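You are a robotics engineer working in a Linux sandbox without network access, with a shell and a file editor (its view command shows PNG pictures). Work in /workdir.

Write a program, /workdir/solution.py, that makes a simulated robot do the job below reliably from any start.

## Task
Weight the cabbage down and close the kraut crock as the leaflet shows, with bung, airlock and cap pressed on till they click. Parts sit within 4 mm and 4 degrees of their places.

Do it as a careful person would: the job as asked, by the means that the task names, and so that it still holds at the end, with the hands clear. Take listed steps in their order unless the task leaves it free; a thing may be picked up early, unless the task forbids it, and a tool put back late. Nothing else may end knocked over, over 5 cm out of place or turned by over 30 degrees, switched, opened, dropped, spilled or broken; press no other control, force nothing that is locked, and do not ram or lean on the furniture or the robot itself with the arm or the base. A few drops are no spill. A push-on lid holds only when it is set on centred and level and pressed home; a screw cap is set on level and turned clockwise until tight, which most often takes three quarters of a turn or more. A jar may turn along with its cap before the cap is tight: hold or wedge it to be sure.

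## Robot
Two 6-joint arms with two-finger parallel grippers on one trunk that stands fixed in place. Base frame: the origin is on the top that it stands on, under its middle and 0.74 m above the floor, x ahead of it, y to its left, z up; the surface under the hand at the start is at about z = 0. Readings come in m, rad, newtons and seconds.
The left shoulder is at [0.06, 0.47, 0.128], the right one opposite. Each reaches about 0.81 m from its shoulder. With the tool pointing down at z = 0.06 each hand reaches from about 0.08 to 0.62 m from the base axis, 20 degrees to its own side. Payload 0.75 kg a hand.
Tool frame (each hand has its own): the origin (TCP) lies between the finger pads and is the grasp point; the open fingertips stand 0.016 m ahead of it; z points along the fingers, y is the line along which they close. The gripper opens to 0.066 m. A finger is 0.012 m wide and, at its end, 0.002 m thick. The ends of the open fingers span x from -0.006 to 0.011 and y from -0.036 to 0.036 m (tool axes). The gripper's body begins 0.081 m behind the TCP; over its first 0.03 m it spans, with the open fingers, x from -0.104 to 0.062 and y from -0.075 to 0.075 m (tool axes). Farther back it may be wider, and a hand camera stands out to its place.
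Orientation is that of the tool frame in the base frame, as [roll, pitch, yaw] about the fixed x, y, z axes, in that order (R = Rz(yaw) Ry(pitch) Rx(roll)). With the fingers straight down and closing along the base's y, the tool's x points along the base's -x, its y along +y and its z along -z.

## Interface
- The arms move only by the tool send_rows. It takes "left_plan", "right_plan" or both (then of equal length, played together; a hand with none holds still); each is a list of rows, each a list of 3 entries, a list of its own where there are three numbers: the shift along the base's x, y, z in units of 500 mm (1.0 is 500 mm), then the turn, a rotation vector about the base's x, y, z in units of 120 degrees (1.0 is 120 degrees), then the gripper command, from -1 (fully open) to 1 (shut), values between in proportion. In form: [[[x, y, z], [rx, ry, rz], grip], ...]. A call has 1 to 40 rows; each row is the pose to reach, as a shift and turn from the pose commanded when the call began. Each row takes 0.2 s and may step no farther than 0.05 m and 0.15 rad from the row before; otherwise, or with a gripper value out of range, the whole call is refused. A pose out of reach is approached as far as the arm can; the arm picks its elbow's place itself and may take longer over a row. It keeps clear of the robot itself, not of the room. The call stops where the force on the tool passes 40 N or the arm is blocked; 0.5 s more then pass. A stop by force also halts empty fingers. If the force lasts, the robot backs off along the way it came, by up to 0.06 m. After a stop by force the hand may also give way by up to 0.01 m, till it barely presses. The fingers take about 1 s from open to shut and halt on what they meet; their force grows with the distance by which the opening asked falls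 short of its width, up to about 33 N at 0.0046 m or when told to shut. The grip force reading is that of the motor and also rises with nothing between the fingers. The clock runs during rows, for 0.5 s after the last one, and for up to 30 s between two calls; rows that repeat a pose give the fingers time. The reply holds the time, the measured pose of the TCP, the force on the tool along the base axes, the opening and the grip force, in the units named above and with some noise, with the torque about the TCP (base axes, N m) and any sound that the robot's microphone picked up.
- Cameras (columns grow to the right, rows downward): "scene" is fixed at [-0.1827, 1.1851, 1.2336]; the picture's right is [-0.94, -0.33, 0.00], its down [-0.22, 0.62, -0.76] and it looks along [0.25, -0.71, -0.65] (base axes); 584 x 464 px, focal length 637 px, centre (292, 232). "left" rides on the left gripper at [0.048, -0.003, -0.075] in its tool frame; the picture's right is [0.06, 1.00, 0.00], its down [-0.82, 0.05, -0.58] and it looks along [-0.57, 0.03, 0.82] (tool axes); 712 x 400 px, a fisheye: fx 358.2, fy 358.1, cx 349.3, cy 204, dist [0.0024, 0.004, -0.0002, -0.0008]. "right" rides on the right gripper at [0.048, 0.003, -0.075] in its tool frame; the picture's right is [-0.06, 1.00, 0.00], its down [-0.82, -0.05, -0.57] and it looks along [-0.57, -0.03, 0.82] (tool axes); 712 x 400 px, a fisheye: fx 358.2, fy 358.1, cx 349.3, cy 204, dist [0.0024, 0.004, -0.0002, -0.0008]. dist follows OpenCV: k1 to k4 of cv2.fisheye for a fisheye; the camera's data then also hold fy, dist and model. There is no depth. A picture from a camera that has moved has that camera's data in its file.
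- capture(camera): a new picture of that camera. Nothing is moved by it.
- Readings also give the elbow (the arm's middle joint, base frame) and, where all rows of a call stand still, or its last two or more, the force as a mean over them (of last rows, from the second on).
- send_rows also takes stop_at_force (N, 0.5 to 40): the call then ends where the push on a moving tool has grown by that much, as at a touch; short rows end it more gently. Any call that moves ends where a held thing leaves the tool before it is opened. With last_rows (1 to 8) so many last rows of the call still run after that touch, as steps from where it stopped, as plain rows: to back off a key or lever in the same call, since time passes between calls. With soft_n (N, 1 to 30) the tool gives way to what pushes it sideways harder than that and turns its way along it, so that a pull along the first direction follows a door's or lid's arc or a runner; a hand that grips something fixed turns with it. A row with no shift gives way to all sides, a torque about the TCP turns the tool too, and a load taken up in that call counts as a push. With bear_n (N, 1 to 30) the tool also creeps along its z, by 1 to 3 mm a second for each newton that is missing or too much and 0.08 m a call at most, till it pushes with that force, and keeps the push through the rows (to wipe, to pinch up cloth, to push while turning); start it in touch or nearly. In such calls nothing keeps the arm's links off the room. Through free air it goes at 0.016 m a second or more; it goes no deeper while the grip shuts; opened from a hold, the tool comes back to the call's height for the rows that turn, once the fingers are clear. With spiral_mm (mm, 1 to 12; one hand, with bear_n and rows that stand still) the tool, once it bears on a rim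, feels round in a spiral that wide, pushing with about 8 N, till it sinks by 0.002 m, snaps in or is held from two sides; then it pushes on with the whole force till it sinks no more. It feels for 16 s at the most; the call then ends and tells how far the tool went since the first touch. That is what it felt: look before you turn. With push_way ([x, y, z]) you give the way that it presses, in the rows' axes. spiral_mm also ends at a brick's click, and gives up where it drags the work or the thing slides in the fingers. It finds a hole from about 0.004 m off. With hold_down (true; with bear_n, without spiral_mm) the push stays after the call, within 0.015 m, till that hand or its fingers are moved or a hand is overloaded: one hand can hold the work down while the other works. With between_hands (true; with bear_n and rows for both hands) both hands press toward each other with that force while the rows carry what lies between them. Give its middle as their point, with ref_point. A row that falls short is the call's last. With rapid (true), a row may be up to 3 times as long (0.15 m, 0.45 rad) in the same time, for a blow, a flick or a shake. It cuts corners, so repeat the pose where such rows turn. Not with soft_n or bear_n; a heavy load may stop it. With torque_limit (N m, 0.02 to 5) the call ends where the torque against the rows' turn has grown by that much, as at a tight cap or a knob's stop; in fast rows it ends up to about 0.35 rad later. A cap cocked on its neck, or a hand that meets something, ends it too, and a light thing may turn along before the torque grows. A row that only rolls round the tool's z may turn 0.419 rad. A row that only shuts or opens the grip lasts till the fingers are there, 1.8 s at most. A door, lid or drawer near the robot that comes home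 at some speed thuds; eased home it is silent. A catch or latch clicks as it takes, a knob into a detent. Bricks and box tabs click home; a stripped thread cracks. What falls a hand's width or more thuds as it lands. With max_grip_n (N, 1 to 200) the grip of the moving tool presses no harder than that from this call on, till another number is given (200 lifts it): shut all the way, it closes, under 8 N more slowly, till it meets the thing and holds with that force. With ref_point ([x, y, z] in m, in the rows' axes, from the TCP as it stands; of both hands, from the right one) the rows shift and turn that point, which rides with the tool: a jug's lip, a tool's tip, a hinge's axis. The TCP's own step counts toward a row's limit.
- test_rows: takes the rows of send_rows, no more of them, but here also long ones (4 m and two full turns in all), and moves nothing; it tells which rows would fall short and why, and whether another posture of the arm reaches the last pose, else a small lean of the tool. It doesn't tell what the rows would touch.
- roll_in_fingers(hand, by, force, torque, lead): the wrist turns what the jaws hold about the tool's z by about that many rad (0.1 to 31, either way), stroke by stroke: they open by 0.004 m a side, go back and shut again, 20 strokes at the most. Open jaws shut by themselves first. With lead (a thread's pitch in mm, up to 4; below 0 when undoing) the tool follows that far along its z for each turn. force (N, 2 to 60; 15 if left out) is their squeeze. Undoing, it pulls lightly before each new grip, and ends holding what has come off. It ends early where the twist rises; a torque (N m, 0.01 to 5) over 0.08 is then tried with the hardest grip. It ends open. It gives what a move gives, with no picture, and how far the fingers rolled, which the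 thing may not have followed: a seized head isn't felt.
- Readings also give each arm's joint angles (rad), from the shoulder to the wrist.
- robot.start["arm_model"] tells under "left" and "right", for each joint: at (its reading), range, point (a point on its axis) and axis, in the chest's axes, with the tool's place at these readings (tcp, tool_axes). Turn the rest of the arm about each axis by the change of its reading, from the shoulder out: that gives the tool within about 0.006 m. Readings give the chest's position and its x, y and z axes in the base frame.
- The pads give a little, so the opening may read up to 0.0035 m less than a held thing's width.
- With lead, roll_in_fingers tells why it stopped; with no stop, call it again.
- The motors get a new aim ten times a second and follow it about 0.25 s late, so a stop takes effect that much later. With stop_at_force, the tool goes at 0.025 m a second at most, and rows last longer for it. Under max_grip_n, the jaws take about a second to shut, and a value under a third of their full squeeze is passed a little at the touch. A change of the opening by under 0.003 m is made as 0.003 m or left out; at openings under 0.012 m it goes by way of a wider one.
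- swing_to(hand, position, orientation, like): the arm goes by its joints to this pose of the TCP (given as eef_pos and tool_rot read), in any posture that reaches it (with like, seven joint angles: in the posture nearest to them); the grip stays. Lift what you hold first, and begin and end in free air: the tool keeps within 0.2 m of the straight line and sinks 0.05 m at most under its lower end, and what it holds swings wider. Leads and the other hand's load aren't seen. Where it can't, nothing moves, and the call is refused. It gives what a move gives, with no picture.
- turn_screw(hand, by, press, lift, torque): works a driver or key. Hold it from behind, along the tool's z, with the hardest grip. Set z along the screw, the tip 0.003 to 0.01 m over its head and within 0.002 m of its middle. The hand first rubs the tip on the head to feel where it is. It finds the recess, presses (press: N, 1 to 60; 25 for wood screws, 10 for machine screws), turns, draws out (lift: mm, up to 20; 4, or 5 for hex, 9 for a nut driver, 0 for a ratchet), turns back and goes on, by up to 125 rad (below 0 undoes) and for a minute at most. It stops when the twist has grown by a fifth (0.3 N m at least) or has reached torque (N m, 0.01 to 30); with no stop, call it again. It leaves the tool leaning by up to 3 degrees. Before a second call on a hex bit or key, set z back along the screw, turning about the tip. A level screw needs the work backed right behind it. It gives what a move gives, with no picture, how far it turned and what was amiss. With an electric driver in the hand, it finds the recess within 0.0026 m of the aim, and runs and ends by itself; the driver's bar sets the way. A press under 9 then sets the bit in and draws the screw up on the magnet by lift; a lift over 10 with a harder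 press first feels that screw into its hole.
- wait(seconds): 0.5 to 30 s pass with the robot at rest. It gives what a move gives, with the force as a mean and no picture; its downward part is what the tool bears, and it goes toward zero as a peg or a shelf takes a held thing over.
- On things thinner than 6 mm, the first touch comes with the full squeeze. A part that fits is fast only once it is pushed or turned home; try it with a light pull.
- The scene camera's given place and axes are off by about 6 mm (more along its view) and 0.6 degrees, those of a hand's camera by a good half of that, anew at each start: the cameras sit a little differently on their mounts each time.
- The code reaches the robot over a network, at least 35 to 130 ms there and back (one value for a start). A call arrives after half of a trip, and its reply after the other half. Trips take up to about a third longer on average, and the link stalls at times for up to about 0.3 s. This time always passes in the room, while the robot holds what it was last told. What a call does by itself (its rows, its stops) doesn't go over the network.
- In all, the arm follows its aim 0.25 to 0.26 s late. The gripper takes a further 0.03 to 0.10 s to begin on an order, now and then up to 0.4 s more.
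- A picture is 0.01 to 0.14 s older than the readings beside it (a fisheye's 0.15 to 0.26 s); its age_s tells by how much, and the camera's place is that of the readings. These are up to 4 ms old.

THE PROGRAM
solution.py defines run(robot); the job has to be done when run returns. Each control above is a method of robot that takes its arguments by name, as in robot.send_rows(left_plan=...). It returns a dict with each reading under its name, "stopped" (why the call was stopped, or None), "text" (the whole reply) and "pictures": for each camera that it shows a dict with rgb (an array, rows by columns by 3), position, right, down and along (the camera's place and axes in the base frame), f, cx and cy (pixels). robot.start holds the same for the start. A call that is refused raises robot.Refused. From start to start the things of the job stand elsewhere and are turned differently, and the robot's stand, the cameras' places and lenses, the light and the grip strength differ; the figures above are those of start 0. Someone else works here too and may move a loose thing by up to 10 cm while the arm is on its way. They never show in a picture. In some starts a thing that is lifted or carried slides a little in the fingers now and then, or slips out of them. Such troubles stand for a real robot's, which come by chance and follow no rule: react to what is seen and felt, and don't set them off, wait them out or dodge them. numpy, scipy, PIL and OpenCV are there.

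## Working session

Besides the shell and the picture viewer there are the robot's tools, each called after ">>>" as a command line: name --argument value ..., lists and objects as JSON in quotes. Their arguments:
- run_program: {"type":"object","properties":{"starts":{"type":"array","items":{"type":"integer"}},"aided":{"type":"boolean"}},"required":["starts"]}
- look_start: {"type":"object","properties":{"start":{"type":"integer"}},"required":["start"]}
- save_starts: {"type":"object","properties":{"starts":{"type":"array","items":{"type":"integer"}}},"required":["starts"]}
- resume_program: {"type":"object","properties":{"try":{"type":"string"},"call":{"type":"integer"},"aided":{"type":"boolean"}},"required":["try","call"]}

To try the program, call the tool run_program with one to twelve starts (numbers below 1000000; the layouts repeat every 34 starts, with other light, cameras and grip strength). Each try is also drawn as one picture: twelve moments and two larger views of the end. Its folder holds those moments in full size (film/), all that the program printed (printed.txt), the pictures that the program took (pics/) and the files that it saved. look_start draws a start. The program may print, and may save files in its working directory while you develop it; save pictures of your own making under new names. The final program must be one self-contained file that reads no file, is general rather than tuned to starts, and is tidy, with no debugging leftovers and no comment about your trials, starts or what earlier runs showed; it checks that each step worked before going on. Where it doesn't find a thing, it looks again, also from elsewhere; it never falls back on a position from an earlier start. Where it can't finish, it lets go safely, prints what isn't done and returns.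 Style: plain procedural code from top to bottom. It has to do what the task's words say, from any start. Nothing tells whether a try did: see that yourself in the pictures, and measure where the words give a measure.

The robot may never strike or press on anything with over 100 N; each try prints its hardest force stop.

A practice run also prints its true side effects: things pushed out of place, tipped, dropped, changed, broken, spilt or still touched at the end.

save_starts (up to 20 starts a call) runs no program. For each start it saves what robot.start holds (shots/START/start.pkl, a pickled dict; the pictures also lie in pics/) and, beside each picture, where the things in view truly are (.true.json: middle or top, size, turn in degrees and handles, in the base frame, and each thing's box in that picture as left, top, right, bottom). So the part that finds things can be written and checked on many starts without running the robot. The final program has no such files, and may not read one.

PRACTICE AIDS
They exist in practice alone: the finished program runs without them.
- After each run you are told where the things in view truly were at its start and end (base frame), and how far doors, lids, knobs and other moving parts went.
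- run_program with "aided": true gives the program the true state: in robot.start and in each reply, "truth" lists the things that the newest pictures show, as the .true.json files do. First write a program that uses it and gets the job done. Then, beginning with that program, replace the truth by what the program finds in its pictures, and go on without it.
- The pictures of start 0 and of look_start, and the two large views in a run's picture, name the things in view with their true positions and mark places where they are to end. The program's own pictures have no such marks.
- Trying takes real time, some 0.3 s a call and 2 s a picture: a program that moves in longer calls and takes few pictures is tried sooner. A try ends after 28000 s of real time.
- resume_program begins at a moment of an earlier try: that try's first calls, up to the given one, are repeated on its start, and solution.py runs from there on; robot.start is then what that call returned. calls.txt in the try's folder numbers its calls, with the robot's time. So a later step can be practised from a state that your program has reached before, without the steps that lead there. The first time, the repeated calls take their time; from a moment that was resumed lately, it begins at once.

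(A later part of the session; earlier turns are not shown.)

```bash
cd /workdir; cat tools/dev.py tools/build.py tools/lib.py tools/surv.py tools/det.py exp/surv.py tools/mont.py tools/lay.py
```

```text
"""dev helpers appended to the sources"""
import pickle,os
KIND={'kraut crock':'crock','wooden follower':'follower','half weight':'weight','rubber gasket':'gasket','crock lid':'lid','rubber bung':'bung','red float':'float','airlock cap':'cap','airlock':'airlock','drying block':'block','pickling salt box':'salt box','kraut tamper':'tamper','cabbage':'cabbage','leaflet':'leaflet','ring rest':'rest'}
def truth_pose(t):
    k=KIND[t['name']];c=np.array(t['centre']);R=turn(Z,t['yaw']*DEG)
    if k=='airlock' and t['tilt']>45:
        z=-R[:,0];return frame(np.array([np.cross(Z,z),Z,z]).T,c-z*0.041)
    if k=='weight': return frame(R,[*(c-R@[0,0.030,0])[:2],t['foot_top_z'][0]])
    return frame(R,[c[0],c[1],t['foot_top_z'][0]])
def truth_things(lists):
    seen={}
    for L in lists:
        for t in L:
            if t['name'] in KIND: seen[(t['name'],tuple(np.round(t['centre'],2)))]=t
    out={}
    for t in seen.values():
        k=KIND[t['name']];T=truth_pose(t)
        if any(kk==k and norm(TT[:3,3]-T[:3,3])<0.02 for kk,TT in out.values()): continue
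        n=k if k not in('weight','cabbage') else k+str(1+sum(kk==k for kk,_ in out.values()));out[n]=(k,T)
    return out
class Rec:
    def __init__(s,robot): s.r=robot;s.start=robot.start;s.Refused=robot.Refused;s.log=[('start',{},robot.start,None)]
    def __getattr__(s,n):
        def f(**kw):
            r=getattr(s.r,n)(**kw);s.log.append((n,kw,r,{h:(getattr(a,'aim',None),a.offsets.value.copy()) for h,a in world.arms.items()}));return r
        return f
    def save(s): pickle.dump(s.log,open('rec.pkl','wb'))
def note(*a): print(*[np.round(x,1) if isinstance(x,np.ndarray) else round(x,4) if isinstance(x,float) else x for x in a])
np.set_printoptions(suppress=True,linewidth=200)
def truth_now(robot,kinds=None):
    r=[r for _,_,r,_ in robot.log if 'truth' in r][-1];return r['truth']
def aided_survey(robot):
    tr=[robot.start['truth']]
    for h,s in(('left',1),('right',-1)):
        resume(h);q=joints(h).copy();q[1:]=REST[1:];sweep(h,[joints(h),q]);tr.append(robot.capture(camera=h)['truth'])
        sweep(h,[joints(h),REST]);p=look(h);tr.append(truth_now(robot))
        f=SimpleNamespace(name='fingers',kind='fingers',shape=fingers_shape(world.arms[h].width),site=site(np.eye(4),spread(1e-4,0.05),h))
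        print('fingers',accept(sight(p,f)))
    tr.append(robot.capture(camera='scene')['truth'])
    for h,s in(('left',-1),('right',1)):
        sweep(h,[joints(h),REST+(s*0.8,0,0,0,-0.3,0)]);tr.append(robot.capture(camera=h)['truth']);sweep(h,[joints(h),REST])
    for n,(k,T) in truth_things(tr).items():
        add_thing(n,k,T,spread([.003,.003,.0003],[.1,.1,1]) if k!='airlock' else spread([.003,.003,.0005],[1,1,2]))
    T=world.things
    if 'rest' not in T: add_thing('rest','rest',frame(pose_of(T['gasket'])[:3,:3],pose_of(T['gasket'])[:3,3]*(1,1,0)))
    print(list(world.things))
_accept=accept
def accept(s):
    g=_accept(s)
    if s is not None and VERB[0]: print('      ',s.hand,[t.name for t in world.things.values() if t.site is s.site],f'q{s.quality:.2f} s{s.surprise:.0f} v{s.share:.2f}',g)
    return g
VERB=[0]
def compare(robot,name):
    t=world.things[name];P=pose_of(t);c=[x for x in truth_now(robot) if KIND.get(x['name'])==t.kind]
    if c:
        x=min(c,key=lambda x:norm(np.array(x['centre'])-P[:3,3]));print('   TRUTH',name,x['centre'],x['foot_top_z'],'tilt',x['tilt'],'yaw',x['yaw'],'| est',np.round(P[:3,3]*1e3,1),'tilt',round(angle_between(P[:3,2],Z)/DEG,1))

_follow=follow;TRACK=[0]
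def follow(hand,postures,push=None):
    a=tool(hand);r=_follow(hand,postures,push);arm=world.arms[hand]
    if TRACK[0]:
        G=tool_at(hand,postures[-1]);note('         trk',hand[0],len(postures),'move',step_to(a,G)[:3]*1e3,'miss',step_to(G,tool(hand))*1e3,'q',(joints(hand)-postures[-1])*1e3,'bias',arm.bias*1e3,'F',arm.force)
    return r

def aided_refind(robot,t):
    for h in HANDS:
        tr=[x for x in robot.capture(camera=h)['truth'] if KIND.get(x['name'])==t.kind]
        if tr:
            x=min(tr,key=lambda x:norm(np.array(x['centre'])-pose_of(t)[:3,3]));print('REFOUND',x);resite(t,truth_pose(x),spread(.002,1));return
import glob,sys
src=''.join(open(f).read() for f in sorted(glob.glob('/workdir/src/*.py')))
if len(sys.argv)>1: src+='\n\n'+open('/workdir/tools/dev.py').read()+'\n'+open(sys.argv[1]).read()
open('/workdir/solution.py','w').write(src)
import glob
for _f in sorted(glob.glob('/workdir/src/*.py'))+['/workdir/tools/dev.py','/workdir/tools/models.py']: exec(compile(open(_f).read(),_f,'exec'))
np.set_printoptions(suppress=True,linewidth=170,precision=2)
exec(open('/workdir/tools/lib.py').read())
import sys,time
STARTS=[34,37,39,43,46,50,53,57,60,63,64,67]
def load(s,run='016'):
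    L=pickle.load(open(glob.glob(f'/workdir/runs/{run}_start{s}/rec.pkl')[0],'rb'));begin(SimpleNamespace(start=L[0][2]));P=[]
    for n,kw,r,_ in L[1:]:
        if n!='capture': take_readings(r)
        elif kw['camera']!='scene' and len(P)<14: P.append(develop(kw['camera'],r['pictures'][kw['camera']]))
    return P,truth_things([r['truth'] for _,_,r,_ in L if 'truth' in r]),L
PARTS=('crock','lid','gasket','follower','cap','float','weight1','weight2','bung','airlock')
def cal(s,run='016'):
    P,T,L=load(s,run)
    for h in HANDS:
        p=[p for p in P if p.hand==h][0];accept(sight(p,SimpleNamespace(name='fingers',kind='fingers',shape=fingers_shape(p.arms[h].width),site=site(np.eye(4),spread(1e-4,0.05),h))))
    for n,(k,X_) in T.items(): add_thing(n,k,X_,spread([.0005,.0005,.0003],[.1,.1,.5]))
    for n in PARTS:
        for p in P:
            if n in T and norm(camera_of(p)[:3,3]-T[n][1][:3,3])<0.6:
                x=sight(p,world.things[n])
                if x and x.share>.5 and x.quality>.42: accept(x)
    calibrate();calibrate();return P,T,L
def crop(p,t,size=200,draw=True,pose=None):
    pose=inv(camera_of(p))@pose_of(t) if pose is None else pose;e=facing_edges(t.shape,pose);px=project(p,moved(pose,e[:,:3]));c=(px.min(0)+px.max(0))/2;r=np.ptp(px,axis=0).max()*.62+6;k=size/2/r
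    M=np.array([[-k,0,size/2+k*c[0]],[0,-k,size/2+k*c[1]]]);im=cv2.warpAffine(np.ascontiguousarray(p.rgb[...,::-1]),M,(size,size),flags=cv2.INTER_CUBIC)
    if draw:
        for u in px@M[:,:2].T+M[:,2]: cv2.circle(im,tuple(np.round(u*8).astype(int)),7,(255,255,0),-1,cv2.LINE_AA,3)
    return im
def top_views(P,t,n=2):
    sc=[]
    for p in P:
        pose=inv(camera_of(p))@pose_of(t);sc.append(shown_edges(p,t,pose)[1]-norm(pose[:3,3]))
    return [P[k] for k in np.argsort(sc)[::-1][:n]]
exec(open('/workdir/tools/surv.py').read())
ORDER=['crock','lid','gasket','follower','cabbage1','cabbage2','leaflet','tamper','salt box','block','rest','weight1','weight2','cap','float','bung','airlock']
V='-v' in sys.argv
for s in [a for a in sys.argv[1:] if a!='-v']:
    run,s=s.split(':') if ':' in s else ('016',s)
    P,T,L=load(int(s),run);t0=time.time();o=f'{s}:'
    for h in HANDS:
        p=[p for p in P if p.hand==h][0];accept(sight(p,SimpleNamespace(name='fingers',kind='fingers',shape=fingers_shape(p.arms[h].width),site=site(np.eye(4),spread(1e-4,0.05),h))))
    res={}
    for n in ORDER:
        k=n.rstrip('12');t1=time.time();ok=find(n,k,P,0.016*(k=='gasket'));tr=world.trials
        far=[t for t in tr if norm(t[1][:3,3]-tr[0][1][:3,3])>0.07] if tr else []
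        res[n]=(ok,tr[0] if tr else None,far[0][0] if far else 0,time.time()-t1)
    for n,(ok,b,second,dt) in res.items():
        k=n.rstrip('12');e=a=-1
        if ok:
            Q=pose_of(world.things[n]);c=[X_ for kk,X_ in T.values() if kk==k]
            if c:
                X_=min(c,key=lambda X_:norm(X_[:3,3]-Q[:3,3]));e=norm((X_-Q)[:2,3])*1e3;per=SIGNS[k].period
                a=angle_between(X_[:3,2],Q[:3,2])/DEG if not per else abs((step_to(X_,Q)[5]/DEG+per/2)%per-per/2)
        bad=not ok or e>8 or a>8
        if V or bad: o+=f"\n   {'!!' if bad else '  '} {n:9s} err {e:.0f}mm {a:.0f}deg "+(f"score {b[0]:.2f} q{b[2]} col {b[3]:.2f} second {second:.2f} {dt:.1f}s" if b else '')
    print(o,f' [{time.time()-t0:.0f}s]',flush=True)
def run(robot):
    robot=Rec(robot);begin(robot)
    try:
        for h in HANDS:
            resume(h);sweep(h,[joints(h),np.r_[joints(h)[0],REST[1:]],REST])
        for h in HANDS:
            for q in SURVEY*MIRROR[h]:
                sweep(h,[joints(h),q]);robot.capture(camera=h)
            sweep(h,[joints(h),REST])
        robot.capture(camera='scene')
    finally: robot.save()
import sys,cv2,numpy as np,argparse
a=argparse.ArgumentParser();a.add_argument('f',nargs='+');a.add_argument('-o',default='view/m.jpg');a.add_argument('-c',type=int,default=2);a.add_argument('-s',type=float,default=1);a.add_argument('-r',action='store_true');a.add_argument('-k',default=None)
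a=a.parse_args()
ims=[]
for f in a.f:
    im=cv2.imread(f)
    if a.k:
        x0,y0,x1,y1=map(int,a.k.split(','));im=im[y0:y1,x0:x1]
    if a.r: im=im[::-1,::-1]
    im=cv2.resize(im,None,fx=a.s,fy=a.s,interpolation=cv2.INTER_CUBIC if a.s>1 else cv2.INTER_AREA)
    cv2.putText(im,f.split('/')[-1][:-4],(4,14),0,.5,(255,255,0),1); ims.append(im)
H=max(i.shape[0] for i in ims);W=max(i.shape[1] for i in ims)
ims=[cv2.copyMakeBorder(i,0,H-i.shape[0],0,W-i.shape[1],0) for i in ims]
while len(ims)%a.c: ims.append(ims[0]*0)
cv2.imwrite(a.o,np.vstack([np.hstack(ims[i:i+a.c]) for i in range(0,len(ims),a.c)]),[1,93])
import json,pickle,collections,numpy as np
def things(s):
    T={}
    for c in ('scene','left','right'):
        for t in json.load(open(f'/workdir/shots/{s}/pics/000_{c}.true.json'))['things']:
            T[(t['name'],tuple(t['centre']))]=t
    return list(T.values())
if __name__=='__main__':
  R=collections.defaultdict(list)
  for s in range(34):
    for t in things(s): R[t['name']].append((s,*t['centre'],t['yaw'],t['tilt'],*t['size']))
  for k,v in R.items():
    v=np.array(v); print(k,len(v),'min',v[:,1:].min(0),'max',v[:,1:].max(0))
  for k in ('kraut crock','airlock','leaflet'):
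    print(k); print([tuple(np.round(x[:5],3).tolist()) for x in R[k]])
```

```bash
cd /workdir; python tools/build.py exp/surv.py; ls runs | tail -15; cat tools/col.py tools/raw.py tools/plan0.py
```

```text
013_start18
014_start18
015_start18
016_start34
016_start37
016_start39
016_start43
016_start46
016_start50
016_start53
016_start57
016_start60
016_start63
016_start64
016_start67
exec(open('/workdir/tools/surv.py').read())
def disc(r0,r1,z,c=(0,0)): return np.vstack([arc(r,z,12,c)[:,:3] for r in np.linspace(r0,r1,3)])
BODY={'crock':disc(.005,.045,.0667),'lid':disc(.035,.06,.0126),'gasket':disc(.067,.0685,.002),'follower':disc(.015,.052,.007),'cap':disc(.002,.014,.012),'float':disc(.001,.005,.02),
'weight':np.vstack([arc(r,.018,12,start=.3,end=2.8)[:,:3] for r in(.02,.035,.048)]),'bung':disc(.002,.009,.02),'airlock':np.vstack([disc(.002,.009,z) for z in(.04,.06,.07)]),
'block':corners(np.linspace(-.05,.05,6),(-.02,.02),(.03,)),'rest':corners(np.linspace(-.04,.04,6),(-.02,0,.02),(.005,)),'salt box':corners(np.linspace(-.05,.05,6),(-.04,0,.04),(.11,)),
'tamper':disc(.005,.02,.045),'cabbage':disc(.005,.045,.068),'leaflet':np.array([(x,-.0965+.1345*u,.265*u) for x in np.linspace(-.19,.19,8) for u in np.linspace(.1,.9,6)])}
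G=corners(np.arange(0.05,.62,.01),np.arange(-.62,.62,.01),(0,))
D={}
for s in STARTS:
    P,T,L=cal(s)
    for i,p in enumerate(P):
        C=inv(camera_of(p));lg=np.log(cv2.GaussianBlur(p.rgb.astype(np.float32),(0,0),.8)+8);g=moved(C,G);g=g[norm(g,axis=1)<.65];v=in_view(p,g)
        if v.sum()<100: continue
        tb=sample(lg,project(p,g[v])[:,None])[:,0];ref=np.median(tb,0);D.setdefault('table',[]).append((s,tb[::20]-ref));D.setdefault('ref',[]).append((s,ref[None]))
        for n,t in world.things.items():
            if t.kind in BODY:
                b=moved(C@pose_of(t),BODY[t.kind]);v=in_view(p,b,t)
                if v.mean()>.7 and norm(b.mean(0))<.62: D.setdefault(t.kind,[]).append((s,sample(lg,project(p,b[v])[:,None])[:,0]-ref))
M=np.array([[1,-1,0],[0,1,-1],[1/3,1/3,1/3]])
pickle.dump(D,open('/tmp/col.pkl','wb'))
for k,l in D.items():
    m=np.array([np.median(x@M.T,0) for _,x in l]) if k!='table' else np.vstack([x@M.T for _,x in l]);q=np.percentile(m,[3,50,97],axis=0)
    print(f'{k:9s}{len(l):4d} {len(set(s for s,_ in l)):3d}  rg',q[:,0],' gb',q[:,1],' lum',q[:,2])
exec(open('/workdir/tools/lib.py').read())
import sys
L=pickle.load(open(sys.argv[1]+'/rec.pkl','rb'));h=sys.argv[2];a,b=int(sys.argv[3]),int(sys.argv[4])
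pa=pr=None
for i,(n,kw,r,st) in enumerate(L):
    if h+'_eef_pos' not in r or (n=='send_rows' and h+'_plan' not in kw) or st is None: continue
    q=solve_chain(SHOULDER[h],frame(Rotation.from_euler('xyz',r[h+'_tool_rot']).as_matrix(),r[h+'_eef_pos']));aim=st[h][0]
    if aim is None: continue
    if pa is not None and a<=i<b: print(i,f"t{r['time']:.1f}",len(kw.get(h+'_plan',[])),'daim',np.round((aim-pa)*1e3)[[0,1,2,4]],'dq',np.round((q-pr)*1e3)[[0,1,2,4]],'aim-q',np.round((aim-q)*1e3,1),'q',q[[1,2,4]].round(2))
    pa,pr=aim,q
exec(open('/workdir/tools/lib.py').read())
import json,time,sys
def layout(s):
    begin(SimpleNamespace(start=pickle.load(open(f'/workdir/shots/{s}/start.pkl','rb'))))
    for n,(k,T) in truth_things([json.load(open(f))['things'] for f in glob.glob(f'/workdir/shots/{s}/pics/*.true.json')]).items(): add_thing(n,k,T)
    return world.things
if __name__=='__main__':
  Z0=dict(follower=.0667,weight1=.0737,weight2=.0737,gasket=.137,lid=.1193,bung=.1418,airlock=.1428,float=.204,cap=.215)
  for s in range(int(sys.argv[1]),int(sys.argv[2])):
    T=layout(s);o=f'{s:2d} ';t0=time.time()
    if 'crock' not in T: print(s,'no crock');continue
    c=pose_of(T['crock'])[:3,3]
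    for n,z in Z0.items():
        if n not in T: o+=f'{n[:3]} ---       ';continue
        t=T[n];hand='left' if t.kind in('follower','weight','gasket') else 'right';goals=frame(origin=c+z*Z)@SPINS
        if n=='weight1' and 'weight2' in T:
            cc=np.array([p.cost for p in plans_for(hand,t,goals)])+np.roll([p.cost for p in plans_for(hand,T['weight2'],goals)],12);goals=goals[[cc.argmin()]];k=cc.argmin()
        if n=='weight2': goals=goals[[(k+12)%24]]
        p=min(plans_for(hand,t,goals),key=lambda p:p.cost)
        o+=f'{n[:3]} {p.cost:4.1f}'+(f'/{angle_between(p.pick[:3,2],-Z)/DEG:2.0f}/{angle_between(p.place[:3,2],-Z)/DEG:2.0f} ' if p.cost<1e9 else '       ')
        resite(t,goals[0] if p.cost>1e9 else p.goal,spread(.001,1))
        if n=='gasket': resite(t,shifted(pose_of(t),-.0152*Z),spread(.001,1))
        if n=='float': resite(t,shifted(pose_of(t),-.025*Z),spread(.001,1))
    print(o,round(time.time()-t0))
```

View /workdir/start0/pics/000_scene.png

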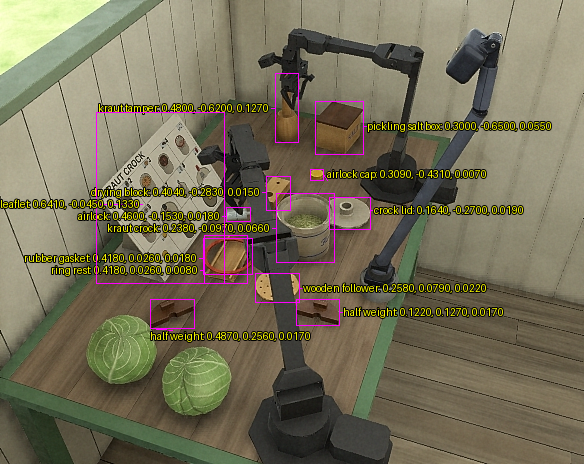

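>>> run_program --starts '[69,70,72,74,77,79,83,87,90,93,97,98]' --aided true

```text
start 69: the program ran to its end; ended at 58 s after 35 calls; force stops 0; side effects: none; picture: runs/017_start69/film.png
truly, at the start (base frame, m): kraut crock middle [0.232, -0.001, 0.066], turned -88.0 degrees; wooden follower middle [0.215, 0.169, 0.022], turned -76.0 degrees; half weight middle [0.197, 0.338, 0.017], turned -14.0 degrees; half weight middle [0.539, 0.337, 0.017], turned -77.0 degrees; rubber gasket middle [0.426, 0.109, 0.018], turned -103.0 degrees; crock lid middle [0.244, -0.212, 0.019], turned -88.0 degrees; red float middle [0.203, -0.415, 0.017], turned -146.0 degrees; rubber bung middle [0.252, -0.327, 0.014], turned -138.0 degrees; airlock middle [0.361, -0.418, 0.018], turned -109.0 degrees; airlock cap middle [0.378, -0.273, 0.007], turned 90.0 degrees; ring rest middle [0.426, 0.109, 0.008], turned -103.0 degrees; leaflet middle [0.636, 0.007, 0.133], turned -88.0 degrees; drying block middle [0.405, -0.165, 0.015], turned -90.0 degrees; kraut tamper middle [0.48, -0.52, 0.127], turned -90.0 degrees; pickling salt box middle [0.3, -0.55, 0.055], turned -98.0 degrees
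truly, at the end (base frame, m): kraut crock middle [0.232, -0.001, 0.066], turned -88.0 degrees; wooden follower middle [0.215, 0.169, 0.022], turned -76.0 degrees; half weight middle [0.197, 0.338, 0.017], turned -14.0 degrees; half weight middle [0.539, 0.337, 0.017], turned -77.0 degrees; rubber gasket middle [0.426, 0.109, 0.018], turned -103.0 degrees; crock lid middle [0.244, -0.212, 0.019], turned -88.0 degrees; red float middle [0.203, -0.415, 0.017], turned -146.0 degrees; rubber bung middle [0.252, -0.327, 0.014], turned -138.0 degrees; airlock middle [0.361, -0.418, 0.018], turned -109.0 degrees; airlock cap middle [0.378, -0.273, 0.007], turned 90.0 degrees; cabbage middle [0.3, 0.565, 0.068], turned -70.0 degrees; pickling salt box middle [0.3, -0.55, 0.055], turned -98.0 degrees; kraut tamper middle [0.48, -0.52, 0.127], turned -90.0 degrees; cabbage middle [0.5, 0.545, 0.068], turned 50.0 degrees

start 70: the program ran to its end; ended at 61 s after 35 calls; force stops 0; side effects: none; picture: runs/017_start70/film.png
truly, at the start (base frame, m): kraut crock middle [0.28, 0.0, 0.066], turned -90.0 degrees; wooden follower middle [0.231, 0.171, 0.022], turned 5.0 degrees; half weight middle [0.237, 0.324, 0.017], turned -122.0 degrees; half weight middle [0.534, 0.372, 0.017], turned -165.0 degrees; rubber gasket middle [0.444, 0.183, 0.018], turned -120.0 degrees; crock lid middle [0.21, -0.2, 0.019], turned 168.0 degrees; red float middle [0.469, -0.295, 0.017], turned 133.0 degrees; rubber bung middle [0.477, 0.027, 0.014], turned -79.0 degrees; airlock middle [0.301, -0.369, 0.018], turned 159.0 degrees; airlock cap middle [0.395, -0.384, 0.007], turned 144.0 degrees; leaflet middle [0.629, -0.152, 0.133], turned -86.0 degrees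; ring rest middle [0.444, 0.183, 0.008], turned -120.0 degrees; drying block middle [0.405, -0.165, 0.015], turned -90.0 degrees; kraut tamper middle [0.48, -0.52, 0.127], turned -90.0 degrees; pickling salt box middle [0.3, -0.55, 0.055], turned -98.0 degrees
truly, at the end (base frame, m): kraut crock middle [0.28, 0.0, 0.066], turned -90.0 degrees; wooden follower middle [0.231, 0.171, 0.022], turned 5.0 degrees; half weight middle [0.237, 0.324, 0.017], turned -122.0 degrees; half weight middle [0.534, 0.372, 0.017], turned -165.0 degrees; rubber gasket middle [0.444, 0.183, 0.018], turned -120.0 degrees; crock lid middle [0.21, -0.2, 0.019], turned 168.0 degrees; red float middle [0.469, -0.295, 0.017], turned 133.0 degrees; rubber bung middle [0.477, 0.027, 0.014], turned -79.0 degrees; airlock middle [0.301, -0.369, 0.018], turned 159.0 degrees; airlock cap middle [0.395, -0.384, 0.007], turned 144.0 degrees; cabbage middle [0.3, 0.565, 0.068], turned -70.0 degrees; pickling salt box middle [0.3, -0.55, 0.055], turned -98.0 degrees; kraut tamper middle [0.48, -0.52, 0.127], turned -90.0 degrees; cabbage middle [0.5, 0.545, 0.068], turned 50.0 degrees

start 72: the program ran to its end; ended at 58 s after 35 calls; force stops 0; side effects: none; picture: runs/017_start72/film.png
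truly, at the start (base frame, m): kraut crock middle [0.214, -0.062, 0.066], turned 170.0 degrees; wooden follower middle [0.157, 0.129, 0.022], turned -60.0 degrees; half weight middle [0.305, 0.342, 0.017], turned -127.0 degrees; half weight middle [0.541, 0.329, 0.017], turned -8.0 degrees; rubber gasket middle [0.436, 0.107, 0.018], turned -85.0 degrees; crock lid middle [0.161, -0.308, 0.019], turned 176.0 degrees; rubber bung middle [0.425, -0.019, 0.014], turned -132.0 degrees; airlock middle [0.463, -0.205, 0.018], turned 83.0 degrees; airlock cap middle [0.291, -0.282, 0.007], turned -2.0 degrees; pickling salt box middle [0.3, -0.55, 0.055], turned -98.0 degrees; kraut tamper middle [0.48, -0.52, 0.127], turned -90.0 degrees; ring rest middle [0.436, 0.107, 0.008], turned -85.0 degrees; drying block middle [0.405, -0.165, 0.015], turned -90.0 degrees; leaflet middle [0.627, -0.107, 0.133], turned -90.0 degrees
truly, at the end (base frame, m): kraut crock middle [0.214, -0.062, 0.066], turned 170.0 degrees; wooden follower middle [0.157, 0.129, 0.022], turned -60.0 degrees; half weight middle [0.305, 0.342, 0.017], turned -127.0 degrees; half weight middle [0.541, 0.329, 0.017], turned -8.0 degrees; rubber gasket middle [0.436, 0.107, 0.018], turned -85.0 degrees; crock lid middle [0.161, -0.308, 0.019], turned 176.0 degrees; red float middle [0.489, -0.306, 0.017], turned 132.0 degrees; rubber bung middle [0.425, -0.019, 0.014], turned -132.0 degrees; airlock middle [0.463, -0.205, 0.018], turned 83.0 degrees; airlock cap middle [0.291, -0.282, 0.007], turned -2.0 degrees; cabbage middle [0.3, 0.565, 0.068], turned -70.0 degrees; pickling salt box middle [0.3, -0.55, 0.055], turned -98.0 degrees; kraut tamper middle [0.48, -0.52, 0.127], turned -90.0 degrees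; cabbage middle [0.5, 0.545, 0.068], turned 50.0 degrees

start 74: the program ran to its end; ended at 59 s after 35 calls; force stops 0; side effects: none; picture: runs/017_start74/film.png
truly, at the start (base frame, m): kraut crock middle [0.277, 0.041, 0.066], turned -87.0 degrees; wooden follower middle [0.229, 0.218, 0.022], turned -87.0 degrees; half weight middle [0.325, 0.37, 0.017], turned -47.0 degrees; half weight middle [0.543, 0.406, 0.017], turned 101.0 degrees; rubber gasket middle [0.42, 0.205, 0.018], turned -90.0 degrees; crock lid middle [0.2, -0.165, 0.019], turned 155.0 degrees; red float middle [0.161, -0.363, 0.017], turned -1.0 degrees; rubber bung middle [0.242, -0.299, 0.014], turned 163.0 degrees; airlock middle [0.4, -0.014, 0.018], turned -135.0 degrees; airlock cap middle [0.461, -0.306, 0.007], turned 53.0 degrees; drying block middle [0.411, -0.117, 0.015], turned -87.0 degrees; ring rest middle [0.42, 0.205, 0.008], turned -90.0 degrees; leaflet middle [0.638, 0.076, 0.133], turned -91.0 degrees; cabbage middle [0.3, 0.615, 0.068], turned -70.0 degrees; kraut tamper middle [0.48, -0.47, 0.127], turned -90.0 degrees; cabbage middle [0.5, 0.595, 0.068], turned 50.0 degrees
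truly, at the end (base frame, m): kraut crock middle [0.277, 0.041, 0.066], turned -87.0 degrees; wooden follower middle [0.229, 0.218, 0.022], turned -87.0 degrees; half weight middle [0.325, 0.37, 0.017], turned -47.0 degrees; half weight middle [0.543, 0.406, 0.017], turned 101.0 degrees; rubber gasket middle [0.42, 0.205, 0.018], turned -90.0 degrees; crock lid middle [0.2, -0.165, 0.019], turned 155.0 degrees; red float middle [0.161, -0.363, 0.017], turned -1.0 degrees; rubber bung middle [0.242, -0.299, 0.014], turned 163.0 degrees; airlock middle [0.4, -0.014, 0.018], turned -135.0 degrees; airlock cap middle [0.461, -0.306, 0.007], turned 53.0 degrees; pickling salt box middle [0.3, -0.5, 0.055], turned -98.0 degrees; cabbage middle [0.3, 0.615, 0.068], turned -70.0 degrees; kraut tamper middle [0.48, -0.47, 0.127], turned -90.0 degrees; cabbage middle [0.5, 0.595, 0.068], turned 50.0 degrees

start 77: the program ran to its end; ended at 56 s after 35 calls; force stops 0; side effects: none; picture: runs/017_start77/film.png
truly, at the start (base frame, m): kraut crock middle [0.233, -0.007, 0.066], turned -112.0 degrees; wooden follower middle [0.188, 0.22, 0.022], turned -88.0 degrees; half weight middle [0.222, 0.371, 0.017], turned -156.0 degrees; half weight middle [0.438, 0.381, 0.017], turned 172.0 degrees; rubber gasket middle [0.423, 0.146, 0.018], turned -90.0 degrees; crock lid middle [0.171, -0.253, 0.019], turned -146.0 degrees; red float middle [0.378, -0.294, 0.017], turned -164.0 degrees; rubber bung middle [0.457, -0.109, 0.014], turned 162.0 degrees; airlock middle [0.446, -0.002, 0.018], turned -111.0 degrees; airlock cap middle [0.516, -0.279, 0.007], turned -135.0 degrees; ring rest middle [0.423, 0.146, 0.008], turned -90.0 degrees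; pickling salt box middle [0.3, -0.55, 0.055], turned -98.0 degrees; kraut tamper middle [0.48, -0.52, 0.127], turned -90.0 degrees; cabbage middle [0.5, 0.545, 0.068], turned 50.0 degrees; cabbage middle [0.3, 0.565, 0.068], turned -70.0 degrees; leaflet middle [0.638, 0.041, 0.133], turned -84.0 degrees
truly, at the end (base frame, m): kraut crock middle [0.233, -0.007, 0.066], turned -112.0 degrees; wooden follower middle [0.188, 0.22, 0.022], turned -88.0 degrees; half weight middle [0.222, 0.371, 0.017], turned -156.0 degrees; half weight middle [0.438, 0.381, 0.017], turned 172.0 degrees; rubber gasket middle [0.423, 0.146, 0.018], turned -90.0 degrees; crock lid middle [0.171, -0.253, 0.019], turned -146.0 degrees; red float middle [0.378, -0.294, 0.017], turned -164.0 degrees; rubber bung middle [0.457, -0.109, 0.014], turned 162.0 degrees; airlock middle [0.446, -0.002, 0.018], turned -111.0 degrees; airlock cap middle [0.516, -0.279, 0.007], turned -135.0 degrees; cabbage middle [0.3, 0.565, 0.068], turned -70.0 degrees; pickling salt box middle [0.3, -0.55, 0.055], turned -98.0 degrees; kraut tamper middle [0.48, -0.52, 0.127], turned -90.0 degrees; cabbage middle [0.5, 0.545, 0.068], turned 50.0 degrees

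start 79: the program ran to its end; ended at 59 s after 35 calls; force stops 0; side effects: none; picture: runs/017_start79/film.png
truly, at the start (base frame, m): kraut crock middle [0.271, -0.009, 0.066], turned -93.0 degrees; wooden follower middle [0.227, 0.176, 0.022], turned -107.0 degrees; half weight middle [0.243, 0.383, 0.017], turned -43.0 degrees; half weight middle [0.455, 0.34, 0.017], turned 134.0 degrees; rubber gasket middle [0.426, 0.177, 0.018], turned -89.0 degrees; crock lid middle [0.176, -0.201, 0.019], turned 176.0 degrees; red float middle [0.222, -0.413, 0.017], turned 93.0 degrees; rubber bung middle [0.413, 0.02, 0.014], turned -130.0 degrees; airlock middle [0.252, -0.332, 0.018], turned -113.0 degrees; airlock cap middle [0.393, -0.348, 0.007], turned -44.0 degrees; drying block middle [0.405, -0.165, 0.015], turned -90.0 degrees; ring rest middle [0.426, 0.177, 0.008], turned -89.0 degrees; leaflet middle [0.626, -0.091, 0.133], turned -88.0 degrees; kraut tamper middle [0.48, -0.52, 0.127], turned -90.0 degrees; pickling salt box middle [0.3, -0.55, 0.055], turned -98.0 degrees
truly, at the end (base frame, m): kraut crock middle [0.271, -0.009, 0.066], turned -93.0 degrees; wooden follower middle [0.227, 0.176, 0.022], turned -107.0 degrees; half weight middle [0.243, 0.383, 0.017], turned -43.0 degrees; half weight middle [0.455, 0.34, 0.017], turned 134.0 degrees; rubber gasket middle [0.426, 0.177, 0.018], turned -89.0 degrees; crock lid middle [0.176, -0.201, 0.019], turned 176.0 degrees; red float middle [0.222, -0.413, 0.017], turned 93.0 degrees; rubber bung middle [0.413, 0.02, 0.014], turned -130.0 degrees; airlock middle [0.252, -0.332, 0.018], turned -113.0 degrees; airlock cap middle [0.393, -0.348, 0.007], turned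 -44.0 degrees; cabbage middle [0.3, 0.565, 0.068], turned -70.0 degrees; pickling salt box middle [0.3, -0.55, 0.055], turned -98.0 degrees; kraut tamper middle [0.48, -0.52, 0.127], turned -90.0 degrees; cabbage middle [0.5, 0.545, 0.068], turned 50.0 degrees

start 83: the program ran to its end; ended at 61 s after 35 calls; force stops 0; side effects: none; picture: runs/017_start83/film.png
truly, at the start (base frame, m): kraut crock middle [0.28, 0.0, 0.066], turned -90.0 degrees; wooden follower middle [0.211, 0.16, 0.022], turned -92.0 degrees; half weight middle [0.201, 0.316, 0.017], turned 166.0 degrees; half weight middle [0.545, 0.308, 0.017], turned 29.0 degrees; rubber gasket middle [0.42, 0.155, 0.018], turned -90.0 degrees; crock lid middle [0.173, -0.297, 0.019], turned -101.0 degrees; red float middle [0.312, -0.386, 0.017], turned 126.0 degrees; rubber bung middle [0.241, -0.122, 0.014], turned -49.0 degrees; airlock middle [0.428, -0.07, 0.018], turned -31.0 degrees; airlock cap middle [0.347, -0.275, 0.007], turned 0.0 degrees; drying block middle [0.428, -0.164, 0.015], turned -73.0 degrees; ring rest middle [0.42, 0.155, 0.008], turned -90.0 degrees; leaflet middle [0.626, -0.135, 0.133], turned -87.0 degrees; kraut tamper middle [0.48, -0.52, 0.127], turned -90.0 degrees; pickling salt box middle [0.3, -0.55, 0.055], turned -98.0 degrees
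truly, at the end (base frame, m): kraut crock middle [0.28, 0.0, 0.066], turned -90.0 degrees; wooden follower middle [0.211, 0.16, 0.022], turned -92.0 degrees; half weight middle [0.201, 0.316, 0.017], turned 166.0 degrees; half weight middle [0.545, 0.308, 0.017], turned 29.0 degrees; rubber gasket middle [0.42, 0.155, 0.018], turned -90.0 degrees; crock lid middle [0.173, -0.297, 0.019], turned -101.0 degrees; red float middle [0.312, -0.386, 0.017], turned 126.0 degrees; rubber bung middle [0.241, -0.122, 0.014], turned -49.0 degrees; airlock middle [0.428, -0.07, 0.018], turned -31.0 degrees; airlock cap middle [0.347, -0.275, 0.007], turned 0.0 degrees; cabbage middle [0.3, 0.565, 0.068], turned -70.0 degrees; pickling salt box middle [0.3, -0.55, 0.055], turned -98.0 degrees; kraut tamper middle [0.48, -0.52, 0.127], turned -90.0 degrees; cabbage middle [0.5, 0.545, 0.068], turned 50.0 degrees

start 87: the program ran to its end; ended at 56 s after 35 calls; force stops 0; side effects: none; picture: runs/017_start87/film.png
truly, at the start (base frame, m): kraut crock middle [0.28, 0.0, 0.066], turned -90.0 degrees; wooden follower middle [0.23, 0.215, 0.022], turned -101.0 degrees; half weight middle [0.221, 0.383, 0.017], turned 167.0 degrees; half weight middle [0.554, 0.313, 0.017], turned 57.0 degrees; rubber gasket middle [0.451, 0.11, 0.018], turned -92.0 degrees; crock lid middle [0.135, -0.264, 0.019], turned -175.0 degrees; red float middle [0.211, -0.111, 0.017], turned -8.0 degrees; rubber bung middle [0.403, -0.349, 0.014], turned -91.0 degrees; airlock middle [0.458, -0.111, 0.018], turned 94.0 degrees; airlock cap middle [0.58, -0.295, 0.007], turned -57.0 degrees; pickling salt box middle [0.3, -0.55, 0.055], turned -98.0 degrees; ring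 rest middle [0.451, 0.11, 0.008], turned -92.0 degrees; kraut tamper middle [0.48, -0.52, 0.127], turned -90.0 degrees; leaflet middle [0.654, -0.007, 0.133], turned -86.0 degrees; drying block middle [0.405, -0.165, 0.015], turned -90.0 degrees; cabbage middle [0.3, 0.565, 0.068], turned -70.0 degrees
truly, at the end (base frame, m): kraut crock middle [0.28, 0.0, 0.066], turned -90.0 degrees; wooden follower middle [0.23, 0.215, 0.022], turned -101.0 degrees; half weight middle [0.221, 0.383, 0.017], turned 167.0 degrees; half weight middle [0.554, 0.313, 0.017], turned 57.0 degrees; rubber gasket middle [0.451, 0.11, 0.018], turned -92.0 degrees; crock lid middle [0.135, -0.264, 0.019], turned -175.0 degrees; red float middle [0.211, -0.111, 0.017], turned -8.0 degrees; rubber bung middle [0.403, -0.349, 0.014], turned -91.0 degrees; airlock middle [0.458, -0.111, 0.018], turned 94.0 degrees; airlock cap middle [0.58, -0.295, 0.007], turned -57.0 degrees; cabbage middle [0.3, 0.565, 0.068], turned -70.0 degrees; pickling salt box middle [0.3, -0.55, 0.055], turned -98.0 degrees; kraut tamper middle [0.48, -0.52, 0.127], turned -90.0 degrees; cabbage middle [0.5, 0.545, 0.068], turned 50.0 degrees

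start 90: the program ran to its end; ended at 58 s after 35 calls; force stops 0; side effects: none; picture: runs/017_start90/film.png
truly, at the start (base frame, m): kraut crock middle [0.27, -0.056, 0.066], turned -85.0 degrees; wooden follower middle [0.145, 0.171, 0.022], turned 157.0 degrees; half weight middle [0.209, 0.364, 0.017], turned 179.0 degrees; half weight middle [0.374, 0.319, 0.017], turned 176.0 degrees; rubber gasket middle [0.387, 0.159, 0.018], turned -99.0 degrees; crock lid middle [0.139, -0.286, 0.019], turned -103.0 degrees; red float middle [0.115, -0.133, 0.017], turned 165.0 degrees; rubber bung middle [0.413, -0.08, 0.014], turned -75.0 degrees; airlock middle [0.468, -0.406, 0.018], turned -171.0 degrees; airlock cap middle [0.357, -0.346, 0.007], turned -130.0 degrees; kraut tamper middle [0.48, -0.57, 0.127], turned -90.0 degrees; pickling salt box middle [0.3, -0.6, 0.055], turned -98.0 degrees; ring rest middle [0.387, 0.159, 0.008], turned -99.0 degrees; drying block middle [0.405, -0.215, 0.015], turned -90.0 degrees; leaflet middle [0.64, -0.027, 0.133], turned -85.0 degrees; cabbage middle [0.3, 0.515, 0.068], turned -70.0 degrees
truly, at the end (base frame, m): kraut crock middle [0.27, -0.056, 0.066], turned -85.0 degrees; wooden follower middle [0.145, 0.171, 0.022], turned 157.0 degrees; half weight middle [0.209, 0.364, 0.017], turned 179.0 degrees; half weight middle [0.374, 0.319, 0.017], turned 176.0 degrees; rubber gasket middle [0.387, 0.159, 0.018], turned -99.0 degrees; crock lid middle [0.139, -0.286, 0.019], turned -103.0 degrees; red float middle [0.115, -0.133, 0.017], turned 165.0 degrees; rubber bung middle [0.413, -0.08, 0.014], turned -75.0 degrees; airlock middle [0.468, -0.406, 0.018], turned -171.0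 degrees; airlock cap middle [0.357, -0.346, 0.007], turned -130.0 degrees; cabbage middle [0.3, 0.515, 0.068], turned -70.0 degrees; pickling salt box middle [0.3, -0.6, 0.055], turned -98.0 degrees; kraut tamper middle [0.48, -0.57, 0.127], turned -90.0 degrees; cabbage middle [0.5, 0.495, 0.068], turned 50.0 degrees

start 93: the program ran to its end; ended at 60 s after 35 calls; force stops 0; side effects: none; picture: runs/017_start93/film.png
truly, at the start (base frame, m): kraut crock middle [0.243, 0.002, 0.066], turned -81.0 degrees; wooden follower middle [0.102, 0.206, 0.022], turned -45.0 degrees; half weight middle [0.263, 0.411, 0.017], turned 7.0 degrees; half weight middle [0.546, 0.302, 0.017], turned 8.0 degrees; rubber gasket middle [0.431, 0.115, 0.018], turned -99.0 degrees; crock lid middle [0.121, -0.265, 0.019], turned 100.0 degrees; red float middle [0.493, -0.141, 0.017], turned -19.0 degrees; rubber bung middle [0.357, -0.284, 0.014], turned -171.0 degrees; airlock middle [0.424, -0.377, 0.018], turned -174.0 degrees; airlock cap middle [0.452, -0.309, 0.007], turned -81.0 degrees; ring rest middle [0.431, 0.115, 0.008], turned -99.0 degrees; drying block middle [0.405, -0.165, 0.015], turned -90.0 degrees; leaflet middle [0.637, 0.007, 0.133], turned -93.0 degrees
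truly, at the end (base frame, m): kraut crock middle [0.243, 0.002, 0.066], turned -81.0 degrees; wooden follower middle [0.102, 0.206, 0.022], turned -45.0 degrees; half weight middle [0.263, 0.411, 0.017], turned 7.0 degrees; half weight middle [0.546, 0.302, 0.017], turned 8.0 degrees; rubber gasket middle [0.431, 0.115, 0.018], turned -99.0 degrees; crock lid middle [0.121, -0.265, 0.019], turned 100.0 degrees; red float middle [0.493, -0.141, 0.017], turned -19.0 degrees; rubber bung middle [0.357, -0.284, 0.014], turned -171.0 degrees; airlock middle [0.424, -0.377, 0.018], turned -174.0 degrees; airlock cap middle [0.452, -0.309, 0.007], turned -81.0 degrees; cabbage middle [0.3, 0.565, 0.068], turned -70.0 degrees; pickling salt box middle [0.3, -0.55, 0.055], turned -98.0 degrees; kraut tamper middle [0.48, -0.52, 0.127], turned -90.0 degrees; cabbage middle [0.5, 0.545, 0.068], turned 50.0 degrees

start 97: the program ran to its end; ended at 56 s after 35 calls; force stops 0; side effects: none; picture: runs/017_start97/film.png
truly, at the start (base frame, m): kraut crock middle [0.27, -0.051, 0.066], turned 180.0 degrees; wooden follower middle [0.224, 0.224, 0.022], turned -108.0 degrees; half weight middle [0.38, 0.356, 0.017], turned 31.0 degrees; half weight middle [0.202, 0.39, 0.017], turned 41.0 degrees; rubber gasket middle [0.41, 0.142, 0.018], turned -78.0 degrees; crock lid middle [0.165, -0.256, 0.019], turned -105.0 degrees; red float middle [0.38, -0.419, 0.017], turned -177.0 degrees; rubber bung middle [0.371, -0.324, 0.014], turned -114.0 degrees; airlock middle [0.298, -0.411, 0.018], turned 47.0 degrees; airlock cap middle [0.447, -0.033, 0.007], turned -157.0 degrees; pickling salt box middle [0.3, -0.55, 0.055], turned -98.0 degrees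; ring rest middle [0.41, 0.142, 0.008], turned -78.0 degrees; kraut tamper middle [0.48, -0.52, 0.127], turned -90.0 degrees; drying block middle [0.357, -0.238, 0.015], turned -73.0 degrees; leaflet middle [0.629, -0.072, 0.133], turned -92.0 degrees
truly, at the end (base frame, m): kraut crock middle [0.27, -0.051, 0.066], turned 180.0 degrees; wooden follower middle [0.224, 0.224, 0.022], turned -108.0 degrees; half weight middle [0.38, 0.356, 0.017], turned 31.0 degrees; half weight middle [0.202, 0.39, 0.017], turned 41.0 degrees; rubber gasket middle [0.41, 0.142, 0.018], turned -78.0 degrees; crock lid middle [0.165, -0.256, 0.019], turned -105.0 degrees; red float middle [0.38, -0.419, 0.017], turned -177.0 degrees; rubber bung middle [0.371, -0.324, 0.014], turned -114.0 degrees; airlock middle [0.298, -0.411, 0.018], turned 47.0 degrees; airlock cap middle [0.447, -0.033, 0.007], turned -157.0 degrees; cabbage middle [0.3, 0.565, 0.068], turned -70.0 degrees; pickling salt box middle [0.3, -0.55, 0.055], turned -98.0 degrees; kraut tamper middle [0.48, -0.52, 0.127], turned -90.0 degrees; cabbage middle [0.5, 0.545, 0.068], turned 50.0 degrees; drying block middle [0.357, -0.238, 0.015], turned -73.0 degrees

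start 98: the program ran to its end; ended at 56 s after 35 calls; force stops 0; side effects: none; picture: runs/017_start98/film.png
truly, at the start (base frame, m): kraut crock middle [0.272, -0.01, 0.066], turned -89.0 degrees; wooden follower middle [0.26, 0.172, 0.022], turned -81.0 degrees; half weight middle [0.301, 0.292, 0.017], turned 171.0 degrees; half weight middle [0.456, 0.338, 0.017], turned 159.0 degrees; rubber gasket middle [0.42, 0.155, 0.018], turned -90.0 degrees; crock lid middle [0.133, -0.184, 0.019], turned 5.0 degrees; red float middle [0.417, -0.073, 0.017], turned 11.0 degrees; rubber bung middle [0.483, -0.152, 0.014], turned -82.0 degrees; airlock middle [0.379, -0.39, 0.018], turned 10.0 degrees; airlock cap middle [0.132, -0.316, 0.007], turned 45.0 degrees; ring rest middle [0.42, 0.155, 0.008], turned -90.0 degrees; pickling salt box middle [0.3, -0.55, 0.055], turned -98.0 degrees; kraut tamper middle [0.48, -0.52, 0.127], turned -90.0 degrees; leaflet middle [0.644, 0.002, 0.133], turned -96.0 degrees; drying block middle [0.396, -0.192, 0.015], turned -75.0 degrees
truly, at the end (base frame, m): kraut crock middle [0.272, -0.01, 0.066], turned -89.0 degrees; wooden follower middle [0.26, 0.172, 0.022], turned -81.0 degrees; half weight middle [0.301, 0.292, 0.017], turned 171.0 degrees; half weight middle [0.456, 0.338, 0.017], turned 159.0 degrees; rubber gasket middle [0.42, 0.155, 0.018], turned -90.0 degrees; crock lid middle [0.133, -0.184, 0.019], turned 5.0 degrees; red float middle [0.417, -0.073, 0.017], turned 11.0 degrees; rubber bung middle [0.483, -0.152, 0.014], turned -82.0 degrees; airlock middle [0.379, -0.39, 0.018], turned 10.0 degrees; airlock cap middle [0.132, -0.316, 0.007], turned 45.0 degrees; cabbage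 middle [0.3, 0.565, 0.068], turned -70.0 degrees; pickling salt box middle [0.3, -0.55, 0.055], turned -98.0 degrees; kraut tamper middle [0.48, -0.52, 0.127], turned -90.0 degrees; cabbage middle [0.5, 0.545, 0.068], turned 50.0 degrees
```

```bash
cd /workdir; export OMP_NUM_THREADS=1 OPENBLAS_NUM_THREADS=1; ls runs/017_start69/pics | head -40; sed -i "s/STARTS=\[.*/STARTS=[69,70,72,74,77,79,83,87,90,93,97,98]/; s/run='016'/run='017'/g" tools/surv.py; sed -i "s/('016',s)/('017',s)/" tools/det.py; python tools/mont.py $(ls runs/017_start97/pics/*left.png | tail -7) $(ls runs/017_start97/pics/*right.png | tail -7) -c 4 -s 0.5 -r -o view/m.jpg
```

```text
000_left.json
000_left.png
000_right.json
000_right.png
000_scene.json
000_scene.png
008_left.json
008_left.png
010_left.json
010_left.png
013_left.json
013_left.png
015_left.json
015_left.png
018_left.json
018_left.png
020_left.json
020_left.png
023_left.json
023_left.png
026_right.json
026_right.png
029_right.json
029_right.png
031_right.json
031_right.png
034_right.json
034_right.png
036_right.json
036_right.png
039_right.json
039_right.png
041_right.json
041_right.png
044_scene.json
044_scene.png
```

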